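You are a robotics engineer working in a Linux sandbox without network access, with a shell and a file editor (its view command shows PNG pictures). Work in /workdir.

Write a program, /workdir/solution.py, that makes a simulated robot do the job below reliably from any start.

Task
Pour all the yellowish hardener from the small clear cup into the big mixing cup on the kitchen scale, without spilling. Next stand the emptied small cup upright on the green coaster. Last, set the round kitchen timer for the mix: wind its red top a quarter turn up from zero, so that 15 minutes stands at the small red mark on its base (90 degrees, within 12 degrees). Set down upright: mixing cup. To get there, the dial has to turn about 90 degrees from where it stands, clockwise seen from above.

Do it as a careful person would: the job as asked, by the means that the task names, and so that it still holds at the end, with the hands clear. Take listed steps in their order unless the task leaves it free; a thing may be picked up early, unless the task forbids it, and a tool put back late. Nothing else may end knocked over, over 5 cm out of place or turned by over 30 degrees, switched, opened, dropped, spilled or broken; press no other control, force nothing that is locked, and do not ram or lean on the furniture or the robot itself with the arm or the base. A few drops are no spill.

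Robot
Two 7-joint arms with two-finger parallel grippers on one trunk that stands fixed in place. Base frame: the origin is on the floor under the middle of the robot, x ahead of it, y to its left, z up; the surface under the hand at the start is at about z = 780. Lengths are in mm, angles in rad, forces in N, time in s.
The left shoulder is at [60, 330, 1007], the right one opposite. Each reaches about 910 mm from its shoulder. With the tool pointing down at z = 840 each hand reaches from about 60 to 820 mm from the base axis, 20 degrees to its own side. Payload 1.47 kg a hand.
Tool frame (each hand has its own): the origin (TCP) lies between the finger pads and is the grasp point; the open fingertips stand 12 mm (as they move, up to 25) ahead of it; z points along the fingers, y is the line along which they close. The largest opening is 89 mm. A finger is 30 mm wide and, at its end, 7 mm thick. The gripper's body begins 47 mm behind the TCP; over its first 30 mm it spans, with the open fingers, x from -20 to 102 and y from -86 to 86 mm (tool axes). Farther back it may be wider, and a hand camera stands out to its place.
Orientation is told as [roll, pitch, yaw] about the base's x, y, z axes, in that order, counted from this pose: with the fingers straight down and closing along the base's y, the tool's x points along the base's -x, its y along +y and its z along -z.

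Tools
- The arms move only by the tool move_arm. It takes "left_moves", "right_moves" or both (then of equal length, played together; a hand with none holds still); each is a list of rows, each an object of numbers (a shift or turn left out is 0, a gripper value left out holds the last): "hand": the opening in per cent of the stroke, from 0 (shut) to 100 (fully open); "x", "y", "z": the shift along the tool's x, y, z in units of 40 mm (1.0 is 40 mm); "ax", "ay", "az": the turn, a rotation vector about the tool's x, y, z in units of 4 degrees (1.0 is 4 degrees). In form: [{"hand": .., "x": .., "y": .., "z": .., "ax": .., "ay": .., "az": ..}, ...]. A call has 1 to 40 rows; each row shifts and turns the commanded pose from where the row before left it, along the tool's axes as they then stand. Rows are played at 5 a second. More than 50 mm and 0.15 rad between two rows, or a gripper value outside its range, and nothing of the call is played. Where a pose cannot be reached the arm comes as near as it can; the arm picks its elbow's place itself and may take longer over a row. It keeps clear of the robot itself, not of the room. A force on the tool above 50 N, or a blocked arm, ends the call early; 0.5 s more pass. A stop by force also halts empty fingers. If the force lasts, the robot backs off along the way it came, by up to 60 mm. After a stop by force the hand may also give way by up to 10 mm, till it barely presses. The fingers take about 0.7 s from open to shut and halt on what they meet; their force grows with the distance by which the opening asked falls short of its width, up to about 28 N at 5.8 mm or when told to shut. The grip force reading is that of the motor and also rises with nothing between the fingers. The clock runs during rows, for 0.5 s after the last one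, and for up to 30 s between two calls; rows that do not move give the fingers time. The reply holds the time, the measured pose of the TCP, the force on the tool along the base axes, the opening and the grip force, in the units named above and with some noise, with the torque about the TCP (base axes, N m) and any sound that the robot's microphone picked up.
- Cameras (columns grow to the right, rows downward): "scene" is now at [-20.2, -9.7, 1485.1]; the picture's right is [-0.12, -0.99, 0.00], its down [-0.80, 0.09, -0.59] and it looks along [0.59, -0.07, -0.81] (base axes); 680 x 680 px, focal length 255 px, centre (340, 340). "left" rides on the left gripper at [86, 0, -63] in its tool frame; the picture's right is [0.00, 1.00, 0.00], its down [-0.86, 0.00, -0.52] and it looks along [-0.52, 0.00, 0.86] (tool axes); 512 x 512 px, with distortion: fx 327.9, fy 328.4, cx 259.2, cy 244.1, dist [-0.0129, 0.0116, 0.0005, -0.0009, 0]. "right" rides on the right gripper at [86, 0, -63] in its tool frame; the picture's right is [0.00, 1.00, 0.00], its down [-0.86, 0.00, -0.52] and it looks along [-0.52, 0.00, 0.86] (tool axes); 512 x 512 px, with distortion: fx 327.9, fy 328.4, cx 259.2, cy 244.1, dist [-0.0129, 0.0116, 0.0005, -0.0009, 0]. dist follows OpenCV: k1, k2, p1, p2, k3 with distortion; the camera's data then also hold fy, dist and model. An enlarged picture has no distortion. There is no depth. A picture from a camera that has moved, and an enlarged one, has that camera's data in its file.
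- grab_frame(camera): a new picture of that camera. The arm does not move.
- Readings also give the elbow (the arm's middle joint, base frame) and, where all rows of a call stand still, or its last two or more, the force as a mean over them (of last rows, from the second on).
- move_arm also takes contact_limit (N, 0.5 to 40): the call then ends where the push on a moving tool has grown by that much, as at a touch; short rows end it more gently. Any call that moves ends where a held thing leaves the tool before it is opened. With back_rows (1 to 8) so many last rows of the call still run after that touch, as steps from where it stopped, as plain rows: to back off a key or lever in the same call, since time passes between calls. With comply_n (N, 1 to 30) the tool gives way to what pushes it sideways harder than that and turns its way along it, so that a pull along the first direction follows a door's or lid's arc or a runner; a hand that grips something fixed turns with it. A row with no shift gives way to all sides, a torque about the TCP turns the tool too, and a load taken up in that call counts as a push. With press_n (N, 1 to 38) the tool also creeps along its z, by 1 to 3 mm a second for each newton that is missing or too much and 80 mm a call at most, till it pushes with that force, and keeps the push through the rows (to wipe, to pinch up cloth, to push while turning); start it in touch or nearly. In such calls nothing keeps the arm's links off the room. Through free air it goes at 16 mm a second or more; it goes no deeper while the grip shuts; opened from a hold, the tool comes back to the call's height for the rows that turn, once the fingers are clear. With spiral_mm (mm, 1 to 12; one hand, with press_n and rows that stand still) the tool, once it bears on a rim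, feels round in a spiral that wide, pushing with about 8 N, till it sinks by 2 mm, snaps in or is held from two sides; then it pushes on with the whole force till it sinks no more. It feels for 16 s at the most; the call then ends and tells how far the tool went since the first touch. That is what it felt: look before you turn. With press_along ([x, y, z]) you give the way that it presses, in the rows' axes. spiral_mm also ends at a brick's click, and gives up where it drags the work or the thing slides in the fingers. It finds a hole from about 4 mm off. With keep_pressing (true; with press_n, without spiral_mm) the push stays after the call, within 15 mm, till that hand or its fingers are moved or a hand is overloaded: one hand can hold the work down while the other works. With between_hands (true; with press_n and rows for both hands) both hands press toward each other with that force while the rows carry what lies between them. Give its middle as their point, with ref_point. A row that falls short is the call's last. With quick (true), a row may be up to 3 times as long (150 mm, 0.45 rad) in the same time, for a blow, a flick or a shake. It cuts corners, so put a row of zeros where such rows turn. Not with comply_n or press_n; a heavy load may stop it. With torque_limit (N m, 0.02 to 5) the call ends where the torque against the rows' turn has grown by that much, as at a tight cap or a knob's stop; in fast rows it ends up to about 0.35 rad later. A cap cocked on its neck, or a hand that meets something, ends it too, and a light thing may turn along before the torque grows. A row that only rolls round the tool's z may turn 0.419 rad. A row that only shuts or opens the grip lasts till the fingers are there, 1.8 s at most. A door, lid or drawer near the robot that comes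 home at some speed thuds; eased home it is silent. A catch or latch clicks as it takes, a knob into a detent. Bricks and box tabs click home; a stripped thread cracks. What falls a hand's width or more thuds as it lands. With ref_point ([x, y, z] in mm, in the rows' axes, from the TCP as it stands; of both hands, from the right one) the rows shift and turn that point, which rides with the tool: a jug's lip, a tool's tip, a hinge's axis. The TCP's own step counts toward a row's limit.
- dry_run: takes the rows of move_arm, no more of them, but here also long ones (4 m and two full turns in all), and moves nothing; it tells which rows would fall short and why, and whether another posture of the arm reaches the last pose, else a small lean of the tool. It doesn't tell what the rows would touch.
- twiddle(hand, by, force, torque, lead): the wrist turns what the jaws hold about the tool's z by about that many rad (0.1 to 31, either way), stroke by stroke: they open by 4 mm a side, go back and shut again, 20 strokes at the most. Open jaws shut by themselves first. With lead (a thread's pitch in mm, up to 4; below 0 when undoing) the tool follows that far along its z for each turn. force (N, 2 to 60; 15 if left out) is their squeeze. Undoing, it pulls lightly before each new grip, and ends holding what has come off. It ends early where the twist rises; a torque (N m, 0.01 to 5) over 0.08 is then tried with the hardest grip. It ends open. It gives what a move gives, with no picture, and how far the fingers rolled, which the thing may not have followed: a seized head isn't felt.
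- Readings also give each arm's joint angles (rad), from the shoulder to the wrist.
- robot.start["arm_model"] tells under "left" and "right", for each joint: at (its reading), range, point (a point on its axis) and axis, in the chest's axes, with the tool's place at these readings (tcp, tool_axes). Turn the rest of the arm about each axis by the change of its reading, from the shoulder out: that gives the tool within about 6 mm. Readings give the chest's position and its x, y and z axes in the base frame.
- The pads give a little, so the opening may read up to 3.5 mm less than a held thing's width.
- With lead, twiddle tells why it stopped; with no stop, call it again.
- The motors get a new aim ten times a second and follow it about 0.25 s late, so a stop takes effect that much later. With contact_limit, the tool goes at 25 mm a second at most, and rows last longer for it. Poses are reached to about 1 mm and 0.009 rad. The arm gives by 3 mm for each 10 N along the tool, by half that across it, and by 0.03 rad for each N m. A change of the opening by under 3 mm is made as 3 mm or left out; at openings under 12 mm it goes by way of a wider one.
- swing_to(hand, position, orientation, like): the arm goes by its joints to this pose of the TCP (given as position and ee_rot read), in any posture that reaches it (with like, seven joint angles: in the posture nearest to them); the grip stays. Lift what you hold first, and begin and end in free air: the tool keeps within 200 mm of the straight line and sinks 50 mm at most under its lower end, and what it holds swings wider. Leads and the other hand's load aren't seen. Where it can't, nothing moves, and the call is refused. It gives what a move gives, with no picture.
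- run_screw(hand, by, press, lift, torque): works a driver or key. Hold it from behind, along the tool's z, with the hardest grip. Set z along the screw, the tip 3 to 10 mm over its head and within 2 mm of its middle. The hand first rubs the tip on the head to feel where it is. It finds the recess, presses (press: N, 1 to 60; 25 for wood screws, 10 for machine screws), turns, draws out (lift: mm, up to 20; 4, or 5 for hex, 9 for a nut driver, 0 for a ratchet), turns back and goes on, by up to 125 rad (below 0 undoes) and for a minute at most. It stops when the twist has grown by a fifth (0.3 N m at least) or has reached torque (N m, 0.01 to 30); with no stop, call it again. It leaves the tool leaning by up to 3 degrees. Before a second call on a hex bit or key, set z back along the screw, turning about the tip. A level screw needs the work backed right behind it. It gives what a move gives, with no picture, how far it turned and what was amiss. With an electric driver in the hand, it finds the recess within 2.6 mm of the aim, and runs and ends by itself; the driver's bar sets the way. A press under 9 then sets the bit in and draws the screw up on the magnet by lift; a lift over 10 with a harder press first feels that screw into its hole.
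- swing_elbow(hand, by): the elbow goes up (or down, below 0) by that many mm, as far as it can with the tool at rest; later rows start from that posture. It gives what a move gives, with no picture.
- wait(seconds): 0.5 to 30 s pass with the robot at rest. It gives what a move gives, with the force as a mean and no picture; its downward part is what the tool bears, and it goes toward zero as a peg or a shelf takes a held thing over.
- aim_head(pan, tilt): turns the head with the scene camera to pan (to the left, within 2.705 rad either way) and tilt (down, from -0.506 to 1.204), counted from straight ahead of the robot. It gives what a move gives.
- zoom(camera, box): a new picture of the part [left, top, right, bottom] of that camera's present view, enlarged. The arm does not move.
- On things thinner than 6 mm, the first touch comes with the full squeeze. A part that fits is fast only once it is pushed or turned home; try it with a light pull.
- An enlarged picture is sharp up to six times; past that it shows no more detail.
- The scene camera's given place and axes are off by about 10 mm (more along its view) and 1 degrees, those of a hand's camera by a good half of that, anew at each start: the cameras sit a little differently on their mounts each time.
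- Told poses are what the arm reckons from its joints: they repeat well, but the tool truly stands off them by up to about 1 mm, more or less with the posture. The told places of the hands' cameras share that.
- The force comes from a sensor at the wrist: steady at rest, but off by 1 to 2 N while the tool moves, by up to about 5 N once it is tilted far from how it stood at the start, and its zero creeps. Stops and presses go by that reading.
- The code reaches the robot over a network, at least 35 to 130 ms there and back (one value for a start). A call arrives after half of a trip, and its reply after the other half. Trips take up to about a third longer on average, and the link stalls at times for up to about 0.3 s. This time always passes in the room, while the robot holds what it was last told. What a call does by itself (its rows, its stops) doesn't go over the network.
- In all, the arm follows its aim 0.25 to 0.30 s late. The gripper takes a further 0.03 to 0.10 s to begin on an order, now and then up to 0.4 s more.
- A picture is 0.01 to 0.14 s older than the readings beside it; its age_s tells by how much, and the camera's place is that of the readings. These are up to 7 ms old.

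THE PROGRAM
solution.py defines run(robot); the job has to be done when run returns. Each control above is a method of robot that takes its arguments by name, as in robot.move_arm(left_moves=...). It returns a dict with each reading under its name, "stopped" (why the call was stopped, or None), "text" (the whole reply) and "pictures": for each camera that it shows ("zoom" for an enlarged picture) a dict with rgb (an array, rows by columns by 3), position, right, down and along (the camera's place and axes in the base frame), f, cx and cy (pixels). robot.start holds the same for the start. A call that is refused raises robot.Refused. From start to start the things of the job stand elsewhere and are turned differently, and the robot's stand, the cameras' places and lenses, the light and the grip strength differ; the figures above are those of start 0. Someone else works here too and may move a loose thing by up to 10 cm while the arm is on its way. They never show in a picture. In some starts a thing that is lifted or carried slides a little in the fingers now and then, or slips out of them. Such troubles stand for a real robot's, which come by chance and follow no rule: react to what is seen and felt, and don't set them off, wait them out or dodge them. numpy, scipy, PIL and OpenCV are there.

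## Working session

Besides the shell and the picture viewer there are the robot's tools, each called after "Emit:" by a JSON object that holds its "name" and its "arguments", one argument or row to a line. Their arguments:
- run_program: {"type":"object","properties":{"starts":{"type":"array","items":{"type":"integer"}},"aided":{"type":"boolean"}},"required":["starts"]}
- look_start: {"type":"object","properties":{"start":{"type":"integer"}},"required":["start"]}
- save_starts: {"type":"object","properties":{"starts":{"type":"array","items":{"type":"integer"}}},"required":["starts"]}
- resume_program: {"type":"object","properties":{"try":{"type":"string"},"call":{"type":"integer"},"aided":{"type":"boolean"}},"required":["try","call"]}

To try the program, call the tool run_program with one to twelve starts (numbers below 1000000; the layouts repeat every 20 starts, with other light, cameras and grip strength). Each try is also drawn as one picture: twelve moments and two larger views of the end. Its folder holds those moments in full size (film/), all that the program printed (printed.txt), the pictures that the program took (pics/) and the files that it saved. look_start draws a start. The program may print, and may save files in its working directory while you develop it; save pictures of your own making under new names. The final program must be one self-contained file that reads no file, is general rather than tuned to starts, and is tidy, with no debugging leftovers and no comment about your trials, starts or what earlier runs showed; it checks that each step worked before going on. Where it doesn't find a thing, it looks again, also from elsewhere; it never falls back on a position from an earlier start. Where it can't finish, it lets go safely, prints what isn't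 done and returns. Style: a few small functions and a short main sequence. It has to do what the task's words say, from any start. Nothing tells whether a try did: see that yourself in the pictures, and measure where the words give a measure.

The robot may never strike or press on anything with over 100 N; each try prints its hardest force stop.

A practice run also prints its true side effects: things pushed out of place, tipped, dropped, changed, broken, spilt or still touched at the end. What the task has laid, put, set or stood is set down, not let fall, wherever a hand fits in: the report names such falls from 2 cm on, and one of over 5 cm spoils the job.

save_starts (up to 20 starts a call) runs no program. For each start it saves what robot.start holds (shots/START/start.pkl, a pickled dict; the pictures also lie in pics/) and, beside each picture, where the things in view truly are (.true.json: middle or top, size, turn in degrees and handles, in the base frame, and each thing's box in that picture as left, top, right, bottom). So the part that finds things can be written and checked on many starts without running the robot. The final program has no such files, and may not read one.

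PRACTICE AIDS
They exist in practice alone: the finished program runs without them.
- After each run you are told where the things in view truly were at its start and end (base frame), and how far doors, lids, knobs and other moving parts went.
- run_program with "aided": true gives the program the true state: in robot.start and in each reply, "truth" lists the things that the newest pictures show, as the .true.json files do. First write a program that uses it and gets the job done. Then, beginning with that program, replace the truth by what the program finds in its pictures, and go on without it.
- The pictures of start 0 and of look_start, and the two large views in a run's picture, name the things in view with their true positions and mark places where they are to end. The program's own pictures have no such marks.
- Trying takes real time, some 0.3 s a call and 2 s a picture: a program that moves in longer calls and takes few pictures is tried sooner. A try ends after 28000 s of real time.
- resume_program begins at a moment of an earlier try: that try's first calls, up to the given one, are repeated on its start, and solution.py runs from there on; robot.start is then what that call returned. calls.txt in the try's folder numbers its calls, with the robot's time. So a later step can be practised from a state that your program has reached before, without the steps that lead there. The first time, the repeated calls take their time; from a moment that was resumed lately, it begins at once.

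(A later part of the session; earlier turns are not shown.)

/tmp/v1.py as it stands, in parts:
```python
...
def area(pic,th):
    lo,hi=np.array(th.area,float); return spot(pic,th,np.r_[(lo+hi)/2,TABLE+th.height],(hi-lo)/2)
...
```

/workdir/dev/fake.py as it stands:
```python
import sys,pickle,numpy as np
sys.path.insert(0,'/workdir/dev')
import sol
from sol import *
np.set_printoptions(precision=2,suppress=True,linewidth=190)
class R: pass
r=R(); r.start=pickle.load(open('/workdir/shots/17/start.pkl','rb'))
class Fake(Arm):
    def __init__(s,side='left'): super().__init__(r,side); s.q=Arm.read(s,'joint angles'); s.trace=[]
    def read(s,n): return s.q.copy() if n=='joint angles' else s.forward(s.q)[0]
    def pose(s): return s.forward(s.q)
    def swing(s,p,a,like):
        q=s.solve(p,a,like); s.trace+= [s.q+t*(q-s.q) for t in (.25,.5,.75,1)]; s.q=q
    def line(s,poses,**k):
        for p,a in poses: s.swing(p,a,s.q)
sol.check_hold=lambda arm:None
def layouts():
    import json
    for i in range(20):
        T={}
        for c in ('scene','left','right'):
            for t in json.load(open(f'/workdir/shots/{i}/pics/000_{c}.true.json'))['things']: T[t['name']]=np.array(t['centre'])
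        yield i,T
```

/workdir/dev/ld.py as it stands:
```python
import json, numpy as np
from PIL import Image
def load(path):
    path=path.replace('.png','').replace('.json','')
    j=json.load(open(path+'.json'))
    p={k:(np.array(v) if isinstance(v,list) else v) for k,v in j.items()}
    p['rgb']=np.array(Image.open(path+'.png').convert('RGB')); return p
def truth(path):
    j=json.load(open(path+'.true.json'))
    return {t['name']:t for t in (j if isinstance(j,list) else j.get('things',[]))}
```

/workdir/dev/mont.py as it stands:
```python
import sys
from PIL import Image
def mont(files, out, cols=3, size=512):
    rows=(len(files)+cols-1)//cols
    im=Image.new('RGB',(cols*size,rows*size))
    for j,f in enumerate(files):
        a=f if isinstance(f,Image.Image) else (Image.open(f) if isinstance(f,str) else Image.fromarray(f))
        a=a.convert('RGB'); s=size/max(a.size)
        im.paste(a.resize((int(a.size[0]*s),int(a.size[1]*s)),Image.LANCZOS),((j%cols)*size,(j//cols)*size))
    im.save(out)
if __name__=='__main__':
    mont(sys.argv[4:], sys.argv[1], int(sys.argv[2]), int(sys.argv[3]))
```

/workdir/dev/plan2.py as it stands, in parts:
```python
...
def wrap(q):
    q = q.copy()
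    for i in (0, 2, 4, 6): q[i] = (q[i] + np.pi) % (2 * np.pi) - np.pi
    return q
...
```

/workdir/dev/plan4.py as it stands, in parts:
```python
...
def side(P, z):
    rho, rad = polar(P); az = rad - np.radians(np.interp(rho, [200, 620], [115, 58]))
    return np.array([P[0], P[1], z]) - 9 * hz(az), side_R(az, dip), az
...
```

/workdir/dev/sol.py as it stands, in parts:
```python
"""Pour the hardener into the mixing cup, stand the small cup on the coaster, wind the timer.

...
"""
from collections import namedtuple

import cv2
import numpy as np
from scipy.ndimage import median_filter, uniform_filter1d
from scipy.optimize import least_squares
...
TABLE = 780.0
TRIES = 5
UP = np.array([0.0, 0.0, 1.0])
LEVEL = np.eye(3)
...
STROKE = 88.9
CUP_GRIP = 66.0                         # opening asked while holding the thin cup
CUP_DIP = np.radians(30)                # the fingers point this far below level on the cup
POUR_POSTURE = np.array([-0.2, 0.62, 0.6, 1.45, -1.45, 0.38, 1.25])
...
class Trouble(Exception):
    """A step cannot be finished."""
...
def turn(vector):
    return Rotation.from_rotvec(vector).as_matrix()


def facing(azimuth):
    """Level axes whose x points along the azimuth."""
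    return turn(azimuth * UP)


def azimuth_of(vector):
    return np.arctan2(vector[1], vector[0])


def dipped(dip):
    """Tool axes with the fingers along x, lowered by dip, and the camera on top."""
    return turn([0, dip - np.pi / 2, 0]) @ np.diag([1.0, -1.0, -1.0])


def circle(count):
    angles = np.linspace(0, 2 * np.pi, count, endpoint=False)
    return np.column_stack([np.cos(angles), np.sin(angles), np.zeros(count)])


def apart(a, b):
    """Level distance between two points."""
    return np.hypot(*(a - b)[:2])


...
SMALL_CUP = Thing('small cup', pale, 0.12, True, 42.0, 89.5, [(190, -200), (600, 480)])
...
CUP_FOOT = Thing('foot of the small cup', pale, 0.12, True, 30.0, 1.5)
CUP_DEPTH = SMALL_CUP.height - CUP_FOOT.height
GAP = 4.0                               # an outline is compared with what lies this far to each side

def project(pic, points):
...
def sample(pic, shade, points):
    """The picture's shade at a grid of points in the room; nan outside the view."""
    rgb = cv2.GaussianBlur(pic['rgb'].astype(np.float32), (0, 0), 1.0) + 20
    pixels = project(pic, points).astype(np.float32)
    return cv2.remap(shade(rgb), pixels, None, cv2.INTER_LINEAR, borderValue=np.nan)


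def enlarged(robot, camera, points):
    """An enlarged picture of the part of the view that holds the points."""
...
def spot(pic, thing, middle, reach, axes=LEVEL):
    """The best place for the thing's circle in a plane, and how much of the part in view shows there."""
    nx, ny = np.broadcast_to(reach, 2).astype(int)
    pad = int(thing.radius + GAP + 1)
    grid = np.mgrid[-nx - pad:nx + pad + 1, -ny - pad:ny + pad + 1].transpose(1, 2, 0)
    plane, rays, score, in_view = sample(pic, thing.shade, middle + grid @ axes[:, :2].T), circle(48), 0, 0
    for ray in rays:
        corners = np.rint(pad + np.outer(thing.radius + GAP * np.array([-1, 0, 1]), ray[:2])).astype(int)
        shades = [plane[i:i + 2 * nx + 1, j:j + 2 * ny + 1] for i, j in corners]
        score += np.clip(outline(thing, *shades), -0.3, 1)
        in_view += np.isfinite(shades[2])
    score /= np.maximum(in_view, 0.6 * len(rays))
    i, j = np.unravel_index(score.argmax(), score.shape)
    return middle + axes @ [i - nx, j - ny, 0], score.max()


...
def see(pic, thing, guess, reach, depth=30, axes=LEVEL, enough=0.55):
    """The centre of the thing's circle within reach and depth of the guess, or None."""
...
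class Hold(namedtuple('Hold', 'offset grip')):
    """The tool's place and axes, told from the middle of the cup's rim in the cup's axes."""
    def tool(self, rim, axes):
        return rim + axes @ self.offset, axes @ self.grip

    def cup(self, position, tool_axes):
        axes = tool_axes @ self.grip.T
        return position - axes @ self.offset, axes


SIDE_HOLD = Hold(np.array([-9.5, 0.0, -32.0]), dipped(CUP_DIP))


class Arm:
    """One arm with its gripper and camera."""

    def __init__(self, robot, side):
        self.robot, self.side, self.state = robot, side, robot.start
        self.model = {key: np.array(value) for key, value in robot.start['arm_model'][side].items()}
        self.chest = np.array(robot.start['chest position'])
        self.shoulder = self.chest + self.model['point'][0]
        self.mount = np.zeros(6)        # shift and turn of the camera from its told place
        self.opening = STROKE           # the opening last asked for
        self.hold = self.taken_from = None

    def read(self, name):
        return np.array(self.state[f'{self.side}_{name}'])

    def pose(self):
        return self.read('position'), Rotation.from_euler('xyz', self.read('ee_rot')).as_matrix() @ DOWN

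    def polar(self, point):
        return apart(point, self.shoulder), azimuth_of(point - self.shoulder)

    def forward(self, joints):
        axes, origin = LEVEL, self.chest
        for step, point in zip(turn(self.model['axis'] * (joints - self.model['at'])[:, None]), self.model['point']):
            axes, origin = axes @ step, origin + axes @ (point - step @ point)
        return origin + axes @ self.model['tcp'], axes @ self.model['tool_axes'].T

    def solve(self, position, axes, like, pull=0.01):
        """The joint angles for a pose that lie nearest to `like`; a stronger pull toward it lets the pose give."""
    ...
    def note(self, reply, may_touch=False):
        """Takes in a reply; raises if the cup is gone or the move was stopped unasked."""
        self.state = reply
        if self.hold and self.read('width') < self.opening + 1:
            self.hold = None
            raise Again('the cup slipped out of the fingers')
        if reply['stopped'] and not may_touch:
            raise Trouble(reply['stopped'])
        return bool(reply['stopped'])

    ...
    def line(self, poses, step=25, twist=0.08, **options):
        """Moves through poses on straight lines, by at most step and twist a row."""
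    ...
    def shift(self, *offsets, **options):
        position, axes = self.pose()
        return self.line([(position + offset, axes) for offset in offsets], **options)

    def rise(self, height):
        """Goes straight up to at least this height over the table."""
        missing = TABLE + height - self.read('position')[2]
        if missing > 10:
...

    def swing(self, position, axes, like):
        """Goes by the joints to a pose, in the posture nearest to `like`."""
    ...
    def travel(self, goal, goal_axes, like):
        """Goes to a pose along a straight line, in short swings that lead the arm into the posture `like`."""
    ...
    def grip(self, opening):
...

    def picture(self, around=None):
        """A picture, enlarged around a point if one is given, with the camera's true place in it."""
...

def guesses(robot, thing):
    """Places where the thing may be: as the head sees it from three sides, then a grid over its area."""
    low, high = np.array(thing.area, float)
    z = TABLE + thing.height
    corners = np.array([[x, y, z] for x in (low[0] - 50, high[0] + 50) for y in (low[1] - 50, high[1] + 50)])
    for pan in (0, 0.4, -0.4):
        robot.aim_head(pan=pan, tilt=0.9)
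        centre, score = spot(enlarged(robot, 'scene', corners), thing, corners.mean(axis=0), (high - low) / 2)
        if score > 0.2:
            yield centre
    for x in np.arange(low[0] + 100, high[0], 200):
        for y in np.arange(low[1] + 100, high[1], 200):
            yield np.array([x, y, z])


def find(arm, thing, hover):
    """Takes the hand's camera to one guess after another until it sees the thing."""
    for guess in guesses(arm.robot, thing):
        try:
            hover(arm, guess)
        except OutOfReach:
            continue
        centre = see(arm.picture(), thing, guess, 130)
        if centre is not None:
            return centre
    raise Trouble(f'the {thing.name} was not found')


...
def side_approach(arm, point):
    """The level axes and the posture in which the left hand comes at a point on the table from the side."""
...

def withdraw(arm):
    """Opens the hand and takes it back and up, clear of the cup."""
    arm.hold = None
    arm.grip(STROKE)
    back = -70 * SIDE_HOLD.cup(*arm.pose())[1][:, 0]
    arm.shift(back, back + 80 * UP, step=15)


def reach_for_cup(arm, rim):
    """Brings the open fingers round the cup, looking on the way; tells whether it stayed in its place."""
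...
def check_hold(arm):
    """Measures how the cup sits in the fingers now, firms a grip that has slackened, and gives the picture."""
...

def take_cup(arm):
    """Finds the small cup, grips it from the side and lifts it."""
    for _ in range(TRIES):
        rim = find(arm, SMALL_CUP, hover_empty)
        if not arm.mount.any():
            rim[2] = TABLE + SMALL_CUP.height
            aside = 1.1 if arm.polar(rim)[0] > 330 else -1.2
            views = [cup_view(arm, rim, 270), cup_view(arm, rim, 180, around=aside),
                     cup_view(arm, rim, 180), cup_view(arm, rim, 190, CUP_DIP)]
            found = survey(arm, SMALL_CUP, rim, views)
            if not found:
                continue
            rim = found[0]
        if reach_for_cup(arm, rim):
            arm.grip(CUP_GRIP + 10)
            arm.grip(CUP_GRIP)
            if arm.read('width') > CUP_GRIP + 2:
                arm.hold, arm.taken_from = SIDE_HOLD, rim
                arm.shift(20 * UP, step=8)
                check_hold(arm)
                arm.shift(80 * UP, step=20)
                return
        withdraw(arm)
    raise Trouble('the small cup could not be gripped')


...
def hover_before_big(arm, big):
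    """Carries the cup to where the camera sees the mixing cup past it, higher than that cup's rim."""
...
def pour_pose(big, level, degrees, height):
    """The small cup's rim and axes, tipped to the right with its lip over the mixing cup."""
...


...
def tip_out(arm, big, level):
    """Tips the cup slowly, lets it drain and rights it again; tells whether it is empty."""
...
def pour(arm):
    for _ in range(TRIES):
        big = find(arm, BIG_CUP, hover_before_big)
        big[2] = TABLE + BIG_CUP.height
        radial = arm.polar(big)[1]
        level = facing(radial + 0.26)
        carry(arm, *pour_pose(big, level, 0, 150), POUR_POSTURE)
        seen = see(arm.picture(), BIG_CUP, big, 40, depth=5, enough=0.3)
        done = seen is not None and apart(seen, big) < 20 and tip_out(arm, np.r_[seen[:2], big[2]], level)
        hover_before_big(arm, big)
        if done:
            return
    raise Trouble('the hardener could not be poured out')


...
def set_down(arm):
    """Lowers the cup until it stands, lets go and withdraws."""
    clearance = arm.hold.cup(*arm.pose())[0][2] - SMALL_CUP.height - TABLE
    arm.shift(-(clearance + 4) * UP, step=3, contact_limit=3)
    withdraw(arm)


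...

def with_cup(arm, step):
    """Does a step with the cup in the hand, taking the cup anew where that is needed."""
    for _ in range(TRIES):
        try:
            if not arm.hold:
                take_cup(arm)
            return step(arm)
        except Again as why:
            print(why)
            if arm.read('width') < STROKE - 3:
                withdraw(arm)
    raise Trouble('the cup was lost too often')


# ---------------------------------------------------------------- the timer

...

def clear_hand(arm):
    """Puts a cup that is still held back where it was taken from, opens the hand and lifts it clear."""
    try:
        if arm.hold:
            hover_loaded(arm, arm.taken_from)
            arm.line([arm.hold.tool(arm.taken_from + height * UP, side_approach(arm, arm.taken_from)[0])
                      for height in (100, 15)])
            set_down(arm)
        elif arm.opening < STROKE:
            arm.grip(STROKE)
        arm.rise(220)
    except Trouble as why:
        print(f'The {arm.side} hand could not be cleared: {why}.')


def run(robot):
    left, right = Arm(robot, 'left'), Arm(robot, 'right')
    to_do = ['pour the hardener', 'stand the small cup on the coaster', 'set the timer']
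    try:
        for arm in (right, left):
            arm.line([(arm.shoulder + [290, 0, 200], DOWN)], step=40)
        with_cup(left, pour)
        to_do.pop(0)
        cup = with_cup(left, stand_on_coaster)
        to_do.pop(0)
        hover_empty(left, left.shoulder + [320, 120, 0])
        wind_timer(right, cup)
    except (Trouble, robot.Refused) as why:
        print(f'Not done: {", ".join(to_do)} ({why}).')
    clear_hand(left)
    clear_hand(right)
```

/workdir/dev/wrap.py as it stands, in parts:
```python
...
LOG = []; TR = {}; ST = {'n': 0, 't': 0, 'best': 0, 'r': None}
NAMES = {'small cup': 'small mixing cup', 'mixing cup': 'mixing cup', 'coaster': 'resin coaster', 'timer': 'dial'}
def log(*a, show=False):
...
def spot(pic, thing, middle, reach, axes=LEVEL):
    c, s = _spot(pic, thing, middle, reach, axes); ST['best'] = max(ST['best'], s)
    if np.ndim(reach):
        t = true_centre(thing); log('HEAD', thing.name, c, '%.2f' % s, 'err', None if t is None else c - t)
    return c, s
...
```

View /tmp/m.png

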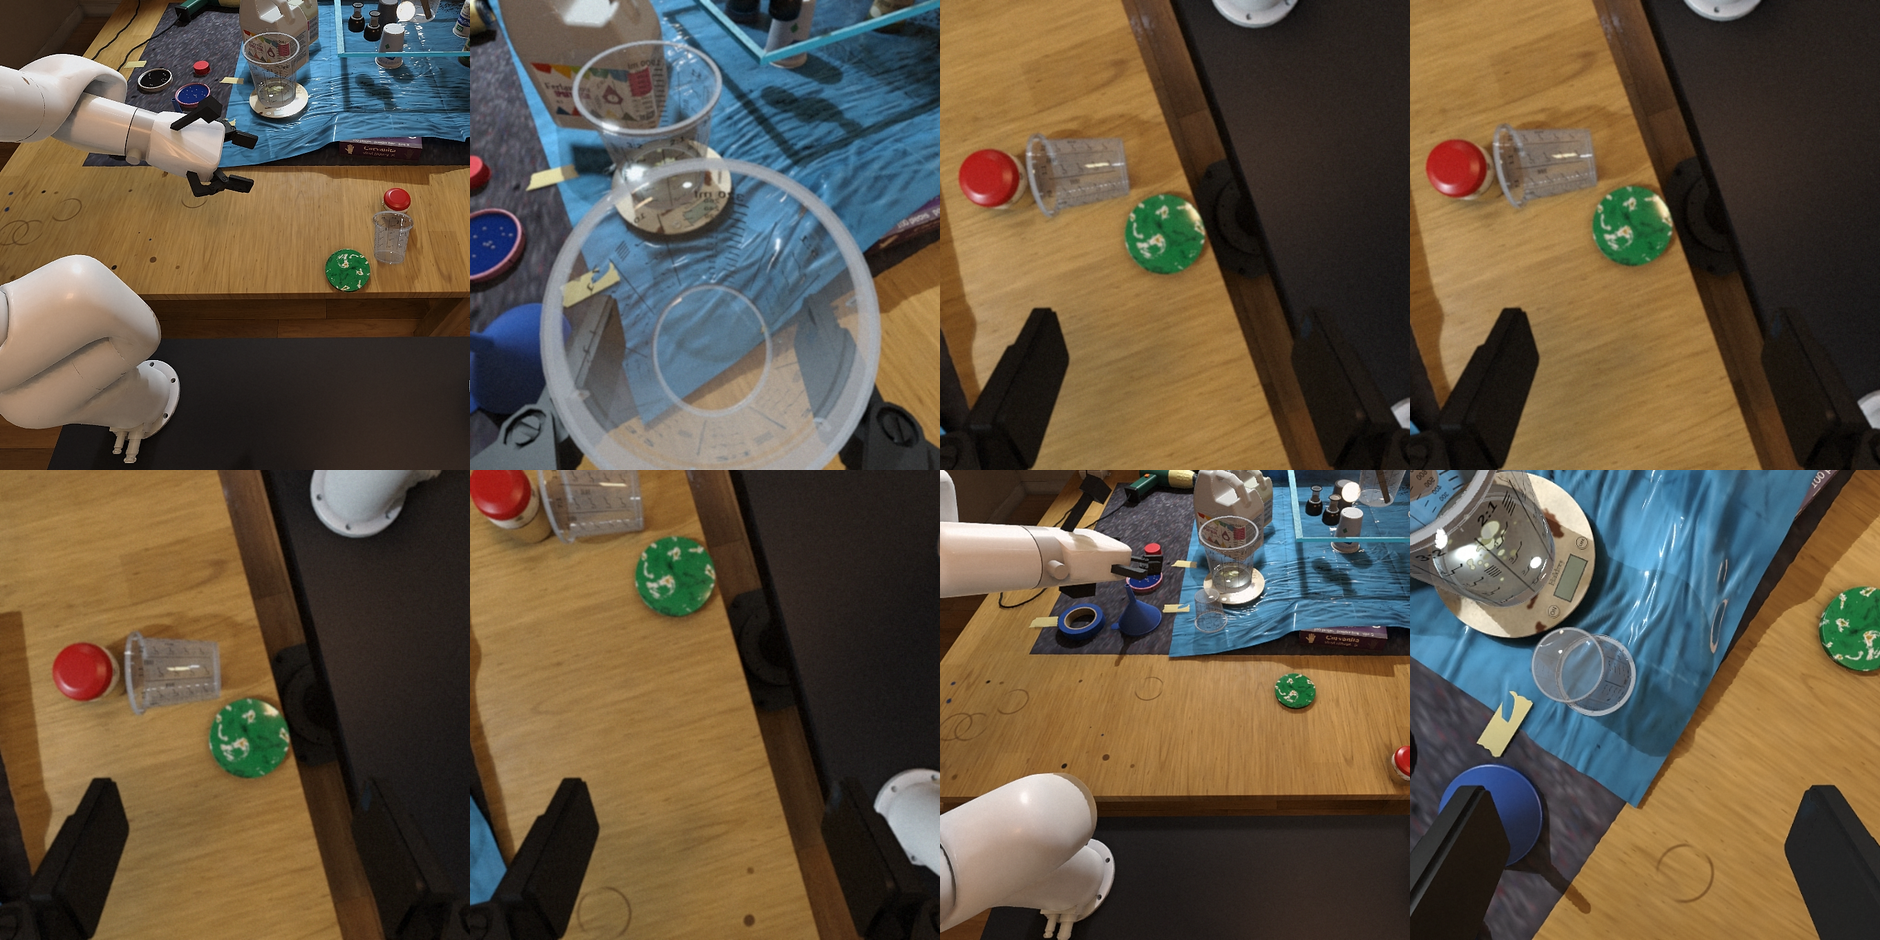

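```bash
cd /workdir && python3 - <<'E'
s=open('dev/sol.py').read()
def rep(a,b):
    global s
    assert s.count(a)==1,(s.count(a),a); s=s.replace(a,b)
rep("pad = int(thing.radius + GAP + 1)","pad = int(np.max(thing.radius) + GAP + 1)")
rep("""    for ray in rays:
        corners = np.rint(pad + np.outer(thing.radius + GAP""","""    for ray, radius in zip(rays, np.broadcast_to(thing.radius, len(rays))):
        corners = np.rint(pad + np.outer(radius + GAP""")
open('dev/sol.py','w').write(s)
E
cat > dev/fall.py <<'E'
from sol import *
LEAN=np.arcsin((SMALL_CUP.radius-CUP_FOOT.radius)/CUP_DEPTH)
def resting(middle, axes):
    """rim centre and foot centre of a cup at rest"""
    half = CUP_DEPTH / 2 * axes[:, 2]
    points = np.r_[SMALL_CUP.radius * circle(48) @ axes.T + half, CUP_FOOT.radius * circle(48) @ axes.T - half]
    middle = np.r_[middle[:2], TABLE - points[:, 2].min()]
    return middle, middle + points
def spot_cup(pic, guess, axes, reach):
    (middle, points), eye, rays = resting(guess, axes), pic['position'], circle(48)
    flat = eye + (points - eye) * ((middle[2] - eye[2]) / (points[:, 2] - eye[2]))[:, None] - middle
    radii = np.min((flat @ rays.T).max(axis=0) / np.maximum(rays @ rays.T, 1e-3), axis=1)
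    return (*spot(pic, SMALL_CUP._replace(is_rim=False, radius=radii, contrast=CON[0]), middle, reach), axes)
CON=[0.12]
def all_axes(n=36):
    return [LEVEL, turn([np.pi,0,0])]+[facing(a)@turn([0,np.pi/2-LEAN,0]) for a in np.linspace(0,2*np.pi,n,endpoint=False)]
E
cat > dev/t16.py <<'E'
import glob,time
from fall import *
import fall
from ld import load
from mont import mont
np.set_printoptions(precision=1,suppress=True,linewidth=190)
ims=[]
cases=[(f,[345,-147]) for f in sorted(glob.glob('../runs/017_start8/pics/*_left.png'))[-8:][:3]]+[(f,[650,138]) for f in sorted(glob.glob('../runs/012_start1/pics/*_left.png'))[-8:][:1]]+[('../runs/013_start1/pics/104_left.png',[811,242])]
for con in (0.12,0.25):
  fall.CON[0]=con
  for f,xy in cases:
    p=load(f); t=time.time(); g=np.r_[xy,0]+[20,-15,0]
    for reach in (50,12):
        R=[spot_cup(p,g,a,reach) for a in all_axes()]; k=int(np.argmax([r[1] for r in R])); g=R[k][0]
    sc=np.array([r[1] for r in R])
    print(f[8:],g,k,'%.2f'%sc[k],'%.1fs'%(time.time()-t),(sc*100).astype(int))
    im=p['rgb'].copy()
    for x,y in project(p,resting(g,R[k][2])[1]): cv2.circle(im,(int(x),int(y)),1,(255,0,0),-1)
    cx,cy=np.clip(project(p,g).astype(int),100,412); ims.append(im[cy-100:cy+100,cx-100:cx+100])
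mont(ims,'/tmp/m.png',5,360)
E
cd dev && python3 t16.py
```

```text
017_start8/pics/086_left.png [ 350.  -142.   815.7] 37 0.86 1.5s [54 50 77 58 46 41 43 43 47 48 54 48 52 45 44 50 60 71 68 73 68 57 44 43 43 46 50 57 65 67 54 59 57 62 61 66 83 85]
017_start8/pics/091_left.png [ 349.  -141.   815.7] 37 0.82 1.4s [60 49 77 62 48 41 41 40 49 59 64 62 57 55 50 54 59 68 66 70 67 59 46 42 43 55 50 62 74 76 65 61 55 63 65 68 80 82]
017_start8/pics/096_left.png [ 351.  -141.   815.7] 37 0.95 1.4s [53 75 82 60 47 44 43 53 51 58 57 58 48 40 44 49 60 75 76 72 78 59 49 43 41 44 52 70 65 58 51 46 45 47 54 62 89 95]
012_start1/pics/084_left.png [668.  136.  815.7] 10 0.72 1.6s [51 66 49 54 58 57 57 52 61 68 72 61 62 55 55 49 54 57 56 51 57 61 64 65 54 61 70 54 70 66 57 58 62 55 51 49 54 52]
013_start1/pics/104_left.png [831.  263.  815.7] 35 0.71 1.5s [52 44 54 48 46 45 46 44 45 46 47 50 59 61 57 51 57 56 52 50 47 45 42 47 50 53 54 63 62 63 62 61 51 54 57 70 58 54]
017_start8/pics/086_left.png [ 349.  -137.   815.7] 37 0.76 1.6s [44 36 69 50 36 36 31 32 36 41 41 40 39 37 36 38 49 63 60 60 58 48 35 34 30 31 39 49 55 54 44 43 40 45 47 52 72 75]
017_start8/pics/091_left.png [ 350.  -140.   815.7] 37 0.75 1.5s [48 35 68 53 38 34 35 36 37 43 41 44 44 37 37 41 50 62 59 61 60 48 35 33 29 30 41 50 57 55 45 44 41 47 48 54 72 74]
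017_start8/pics/096_left.png [ 350.  -140.   815.7] 37 0.89 1.4s [40 63 72 44 38 34 34 40 42 48 45 46 39 30 33 37 50 63 67 63 66 48 37 32 33 34 44 61 56 46 39 34 31 35 40 52 75 88]
012_start1/pics/084_left.png [640. 138. 824.] 0 0.63 1.5s [62 52 54 53 57 50 45 47 43 50 45 42 44 47 42 47 53 56 47 46 47 43 48 45 47 47 50 54 46 44 51 42 42 47 48 44 47 53]
013_start1/pics/104_left.png [841.  251.  815.7] 18 0.60 1.5s [35 39 36 37 39 34 38 44 43 44 40 42 46 47 45 46 51 51 60 53 53 43 37 34 43 41 42 41 37 46 51 47 39 41 49 58 45 41]
```

View /tmp/m.png

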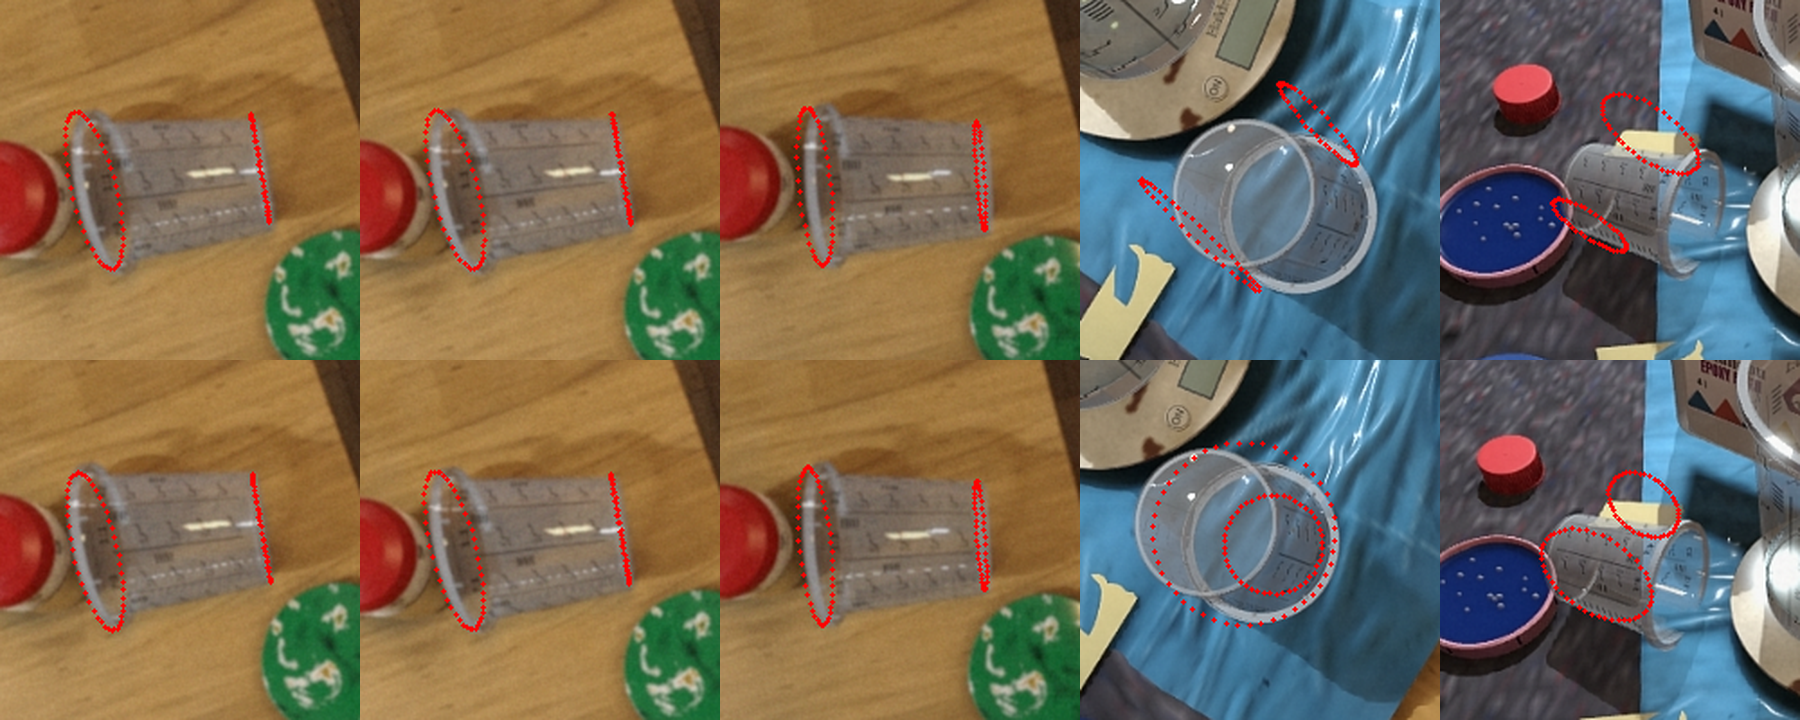

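```bash
cd /workdir && python3 - <<'E'
s=open('dev/sol.py').read()
def rep(a,b):
    global s
    assert s.count(a)==1,(s.count(a),a); s=s.replace(a,b)
def cut(a,b,new):
    global s
    i=s.index(a); j=s.index(b,i) if b else len(s); s=s[:i]+new+s[j:]
rep("import median_filter, uniform_filter1d","import median_filter, uniform_filter, uniform_filter1d")
rep("GAP = 4.0 ","TAPER = 0.12                            # the slope of the small cup's wall\nGAP = 4.0 ")
rep("dipped(CUP_DIP))\n\n\nclass Arm","dipped(CUP_DIP))\nTOP_HOLD = Hold(np.array([-3.0, 0.0, -32.0]), dipped(TAPER))\n\n\nclass Arm")
rep('''def guesses(robot, thing):
    """Places where the thing may be: as the head sees it from three sides, then a grid over its area."""
''','''def guesses(robot, thing, hint):
    """Places where the thing may be: a hint, as the head sees it from three sides, then a grid over its area."""
    if hint is not None:
        yield hint
''')
rep("def find(arm, thing, hover):","def find(arm, thing, hover, hint=None):")
rep("guesses(arm.robot, thing):","guesses(arm.robot, thing, hint):")
rep('''def take_cup(arm):''','''def close_on_cup(arm, opening, hold):
    """Closes the fingers gently; tells whether the cup is between them."""
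    arm.grip(opening + 10)
    arm.grip(opening)
    arm.hold = hold if arm.read('width') > opening + 2 else None
    return arm.hold is not None


def take_cup(arm, hint=None):''')
rep("find(arm, SMALL_CUP, hover_empty)","find(arm, SMALL_CUP, hover_empty, hint)")
cut("        if reach_for_cup(arm, rim):","        withdraw(arm)\n    raise Trouble('the small cup could",'''        if reach_for_cup(arm, rim) and close_on_cup(arm, CUP_GRIP, SIDE_HOLD):
            arm.free_place = rim if arm.free_place is None else arm.free_place
            arm.shift(20 * UP, step=8)
            check_hold(arm)
            arm.shift(80 * UP, step=20)
            return
''')
rep("self.hold = self.taken_from = None","self.hold = None\n        self.free_place = None          # where the cup first stood")
rep("""        done = seen is not None and apart(seen, big) < 20 and tip_out(arm, np.r_[seen[:2], big[2]], level)
        hover_before_big(arm, big)
        if done:
            return
""","""        if seen is not None and apart(seen, big) < 20 and tip_out(arm, np.r_[seen[:2], big[2]], level):
            return
        hover_before_big(arm, big)
""")
rep("arm.shift(-(clearance + 4) * UP, step=3, contact_limit=3)\n    withdraw(arm)\n",'''arm.shift(-(clearance + 12) * UP, step=3, contact_limit=3)
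    withdraw(arm)


def put_back(arm):
    """Sets the cup down where it first stood."""
    hover_loaded(arm, arm.free_place)
    level = side_approach(arm, arm.free_place)[0]
    arm.line([arm.hold.tool(arm.free_place + height * UP, level) for height in (100, 15)])
    set_down(arm)
''')
cut("def with_cup","# ---------------------------------------------------------------- the timer",'''# ---------------------------------------------------------------- a cup that has fallen

class TableWatch:
    """Remembers how the head saw the table with both arms parked, to tell later where something has come to lie."""

    def __init__(self, arm):
        self.arm, self.parked = arm, (*arm.pose(), arm.read('joint angles'))
        self.grid = np.stack(np.meshgrid(range(180, 800, 3), range(-450, 520, 3), TABLE + 40), axis=-1)[:, :, 0]
        self.before = self.look()

    def look(self):
        self.arm.robot.aim_head(pan=0, tilt=0.9)
        return sample(enlarged(self.arm.robot, 'scene', self.grid.reshape(-1, 3)), pale, self.grid)

    def paler_places(self):
        self.arm.rise(220)
        self.arm.swing(*self.parked)
        paler = uniform_filter(np.clip(np.nan_to_num(self.look() - self.before), -0.3, 0.3), 21)
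        for _ in range(TRIES):
            place = self.grid.reshape(-1, 3)[paler.argmax()]
            paler[np.linalg.norm(self.grid - place, axis=2) < 90] = -1
            yield place


def from_above(arm, point, heading):
    """Pose and posture with the left fingers pointing down at a point and the camera toward the heading."""
    radial = arm.polar(point)[1]
    roll = azimuth_of(facing(heading - radial)[:, 0])
    return point, facing(heading) @ dipped(np.pi / 2), np.array([-radial, 0.2, 0, 2.2, 0, 1.0, roll])


def spot_lying(pic, guess, heading, reach):
    """The best score and middle for the silhouette of the cup on its side, with its mouth toward the heading."""
    axes, rays, eye = facing(heading) @ turn([0, np.pi / 2 - TAPER, 0]), circle(48), pic['position']
    middle = np.r_[guess[:2], TABLE + CUP_FOOT.radius + TAPER * CUP_DEPTH / 2]
    ends = np.vstack([middle + ((middle[2] - TABLE + TAPER * half) * rays + half * UP) @ axes.T
                      for half in (-CUP_DEPTH / 2, CUP_DEPTH / 2)])
    flat = eye + (ends - eye) * ((middle - eye)[2] / (ends - eye)[:, 2:]) - middle
    radii = np.min((flat @ rays.T).max(axis=0) / np.maximum(rays @ rays.T, 1e-3), axis=1)
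    middle, score = spot(pic, SMALL_CUP._replace(is_rim=False, contrast=0.3, radius=radii), middle, reach)
    return score, heading, middle


def see_fallen(pic, guess):
    """How the cup rests near the guess, a point on its axis and the heading of its mouth; None where it is not."""
    for rest, height in (('upright', SMALL_CUP.height), ('upside down', 5)):
        rim = see(pic, SMALL_CUP, np.r_[guess[:2], TABLE + height], 70, depth=10)
        if rim is not None:
            return rest, rim, None
    score, heading, middle = max(spot_lying(pic, guess, step, 60) for step in np.radians(range(0, 360, 10)))
    score, heading, middle = max(spot_lying(pic, middle, heading + step, 12) for step in np.radians(range(-12, 13, 3)))
    return ('lying', middle, heading) if score > 0.55 else None


def settle_over(arm, place):
    """Follows the fallen cup from above until two looks agree; gives what see_fallen tells."""
    heading = arm.polar(place)[1]
    for look in range(TRIES):
        arm.swing(*from_above(arm, np.r_[place[:2], TABLE + 220], heading))
        seen = see_fallen(arm.picture(), place)
        if seen is None or (look and apart(seen[1], place) < 5):
            return seen
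        place, heading = seen[1], heading if seen[2] is None else seen[2]
    return None


def lift_fallen(arm, point, heading, opening):
    """Grips the cup from above and lifts it; tells whether that worked."""
    axes = from_above(arm, point, heading)[1]
    arm.line([(point + 90 * UP, axes)])
    if arm.line([(point, axes)], step=5, contact_limit=4) or not close_on_cup(arm, opening, TOP_HOLD):
        arm.grip(STROKE)
    arm.rise(220)
    arm.swing(*from_above(arm, arm.read('position'), arm.polar(point)[1]))
    return arm.hold is not None


def recover_cup(arm, watch):
    """Takes up the emptied cup however it has come to rest; one that stands upside down is first laid on its side."""
    for _ in range(TRIES):
        for place in watch.paler_places():
            with suppress(OutOfReach):
                if seen := settle_over(arm, place):
                    break
        else:
            break
        rest, point, heading = seen
        if rest == 'upright':
            return take_cup(arm, point)
        if rest == 'lying':
            if lift_fallen(arm, point + facing(heading) @ [12, 0, 5], heading, CUP_GRIP):
                return None
        elif lift_fallen(arm, point + (CUP_DEPTH - 25) * UP, arm.polar(point)[1], CUP_GRIP - 6):
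            put_back(arm)
    raise Trouble('the small cup fell and could not be taken up again')


''')
rep("from collections import namedtuple\n","from collections import namedtuple\nfrom contextlib import suppress\n")
rep("def clear_hand(arm):",'''def with_cup(arm, take, step):
    """Does a step with the cup in the hand, taking the cup anew where that is needed."""
    for _ in range(TRIES):
        try:
            if not arm.hold:
                take()
            return step(arm)
        except Again as why:
            print(f'Once more: {why}.')
            if arm.opening < STROKE:
                withdraw(arm)
    raise Trouble('the cup was lost too often')


def clear_hand(arm):''')
cut("            hover_loaded(arm, arm.taken_from)","        elif arm.opening","            put_back(arm)\n")
rep("        with_cup(left, pour)\n","        watch = TableWatch(left)\n        with_cup(left, lambda: take_cup(left), pour)\n")
rep("with_cup(left, stand_on_coaster)","with_cup(left, lambda: recover_cup(left, watch), stand_on_coaster)")
open('dev/sol.py','w').write(s)

s=open('dev/wrap.py').read()
rep("    if np.ndim(reach):","    if np.ndim(reach) and not np.ndim(thing.radius):")
rep("def run(robot):",'''_fallen, _lying = see_fallen, spot_lying
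def spot_lying(*a):
    r = _lying(*a); ST['ly'] = max(ST.get('ly', 0), r[0]); return r
def see_fallen(pic, guess):
    ST['ly'] = 0; r = _fallen(pic, guess); t = TR.get('small mixing cup', {})
    log('FALLEN', guess, r and r[0], r and r[1], r and r[2] and '%.0f' % np.degrees(r[2]), '%.2f' % ST['ly'], 'true', t.get('centre'), t.get('tilt'), show=True)
    pickle.dump((pic, guess, t), open('fallen_%d.pkl' % ST['n'], 'wb'))
    return r
def run(robot):''')
open('dev/wrap.py','w').write(s)
E
cat > dev/drop.py <<'E'

# ======== dev only: drop the emptied cup once ========
_loaded = hover_loaded
def hover_loaded(arm, point):
    if ST.get('dropped'): return _loaded(arm, point)
    ST['dropped'] = True
    rng = np.random.default_rng(int(time.time() * 1000) % 2**31)
    level, like = side_approach(arm, point); here = arm.hold.cup(*arm.pose())[0]
    end = np.r_[point[:2], 980] - 60 * level[:, 0]; s = rng.uniform(0.6, 1.0)
    rim = here + s * (end - here); level, like = side_approach(arm, rim)
    arm.travel(*arm.hold.tool(rim, level), like)
    tip = rng.choice([0.5, 1.0, 1.4, 2.6]) if FLIP is None else FLIP
    p, a = arm.pose()
    arm.line([(p, a @ turn([0, 0, tip]) if tip > 1.2 else a @ turn([0, -tip, 0]))])
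    log('DROP', rim, tip, show=True)
    arm.robot.move_arm(left_moves=[{'hand': 100}, {}, {}, {}])
    arm.line([(p, a)]) if False else None
    arm.hold, h = None, arm.hold
    arm.line([(p, a)]); arm.grip(66); arm.hold = h
    arm.note(arm.state)
FLIP = None
E
cat > dev/t17.py <<'E'
from fake import *
def rep(a):
    c=[a.hold.cup(*a.forward(q)) for q in a.trace]; n=len(a.trace)//4; P=np.array([a.forward(q)[0] for q in a.trace]); a.trace=[]
    return 'n%d tilt%.0f z%.0f'%(n,max(np.degrees(np.arccos(min(1,x[1][2,2]))) for x in c),P[:,2].min()), c
for i,T in layouts():
    a=Fake(); a.hold=SIDE_HOLD; big=np.r_[T['mixing cup'][:2],964]; o=[]; co=T['resin coaster']
    a.q=a.solve(*a.hold.tool(*pour_pose(big,facing(a.polar(big)[1]+0.26),0,150)),POUR_POSTURE)
    hover_loaded(a,co); r,c=rep(a); o.append(r+' clear %.0f'%min(x[0][2]-90-964 for x in c if apart(x[0],big)<125))
    a.hold=TOP_HOLD
    for p in ([300,-150],[300,100],[450,250],[650,140],[500,-150]):
        p=np.r_[p,1000.]
        try:
            a.q=a.solve(*from_above(a,p,a.polar(p)[1])); hover_loaded(a,co); r=rep(a)[0]
            a.line([a.hold.tool(np.r_[co[:2],878.5],side_approach(a,co)[0])]); a.trace=[]
            o.append(r.replace(' tilt',' t'))
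        except OutOfReach as e: o.append('FAIL')
    print(i,' | '.join(o),a.q)
E
cd dev && python3 t17.py
```

```text
0 n4 tilt2 z947 clear 20 | FAIL | n59 t81 z947 | FAIL | FAIL | FAIL [ 0.03 -0.06  0.35  2.45  1.28  1.32 -2.2 ]
1 n4 tilt1 z947 clear 17 | n12 t81 z948 | n13 t81 z945 | n17 t81 z946 | n23 t81 z939 | n10 t81 z942 [-0.03  1.02  0.44  2.15 -1.23 -1.09 -0.1 ]
2 n4 tilt2 z947 clear 24 | FAIL | FAIL | FAIL | FAIL | FAIL [ 0.8  -0.81 -0.88  2.82  0.69  0.96 -1.85]
3 n6 tilt2 z947 clear 30 | FAIL | FAIL | FAIL | FAIL | FAIL [ 0.65 -1.57 -1.54  2.91 -0.33  1.02 -1.33]
4 n4 tilt2 z947 clear 24 | FAIL | n56 t81 z947 | FAIL | FAIL | FAIL [-0.04 -0.06  0.36  2.44  1.31  1.27 -2.18]
5 n5 tilt2 z947 clear 27 | FAIL | FAIL | FAIL | FAIL | FAIL [ 0.91 -1.47 -1.47  2.86 -0.2   1.17 -1.45]
6 n4 tilt2 z947 clear 24 | FAIL | FAIL | FAIL | FAIL | FAIL [ 0.23 -0.27 -0.14  2.61  1.15  1.34 -2.19]
7 n4 tilt2 z947 clear 32 | FAIL | n52 t81 z947 | n28 t81 z947 | FAIL | n52 t82 z931 [ 0.07  1.    0.44  2.26 -1.58 -1.08 -0.06]
8 n4 tilt2 z947 clear 30 | FAIL | n54 t81 z947 | FAIL | FAIL | FAIL [-0.23  0.08  0.67  2.35  1.29  1.22 -2.18]
9 n4 tilt2 z947 clear 24 | FAIL | n54 t81 z947 | FAIL | FAIL | FAIL [-0.11 -0.02  0.46  2.4   1.32  1.24 -2.17]
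10 n4 tilt2 z947 clear 23 | FAIL | FAIL | FAIL | FAIL | FAIL [ 0.45 -0.42 -0.46  2.7   0.98  1.32 -2.15]
11 n4 tilt1 z947 clear 21 | FAIL | n58 t81 z947 | FAIL | FAIL | FAIL [ 0.02 -0.13  0.21  2.49  1.29  1.29 -2.18]
12 n4 tilt2 z947 clear 24 | n30 t81 z947 | n27 t81 z947 | FAIL | FAIL | FAIL [ 0.02 -0.15  0.16  2.5   1.29  1.27 -2.16]
13 n4 tilt1 z947 clear 22 | n25 t81 z946 | n18 t81 z946 | n24 t81 z947 | FAIL | n43 t81 z934 [-0.1   1.01  0.44  2.23 -1.49 -1.08 -0.08]
14 n4 tilt1 z947 clear 17 | n13 t81 z947 | n14 t81 z945 | n18 t81 z946 | FAIL | n41 t81 z939 [-0.16  1.02  0.44  2.18 -1.32 -1.09 -0.1 ]
15 n4 tilt1 z947 clear 12 | n20 t81 z947 | n20 t81 z946 | n27 t81 z947 | FAIL | FAIL [-0.19 -0.07  0.39  2.41  1.36  1.16 -2.12]
16 n4 tilt2 z947 clear 22 | n25 t81 z947 | n23 t81 z947 | n30 t81 z947 | FAIL | FAIL [-0.07 -0.1   0.29  2.45  1.34  1.21 -2.14]
17 n4 tilt1 z947 clear 20 | FAIL | n57 t81 z947 | FAIL | FAIL | FAIL [-0.04  0.01  0.5   2.4   1.3   1.28 -2.19]
18 n5 tilt1 z947 clear 23 | FAIL | FAIL | FAIL | FAIL | FAIL [ 0.99 -1.4  -1.38  2.9  -0.13  0.93 -1.4 ]
19 n4 tilt1 z947 clear 17 | n13 t81 z948 | n13 t81 z946 | n16 t81 z946 | FAIL | n40 t81 z942 [ 0.12  1.03  0.43  2.13 -1.2  -1.1  -0.11]
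```

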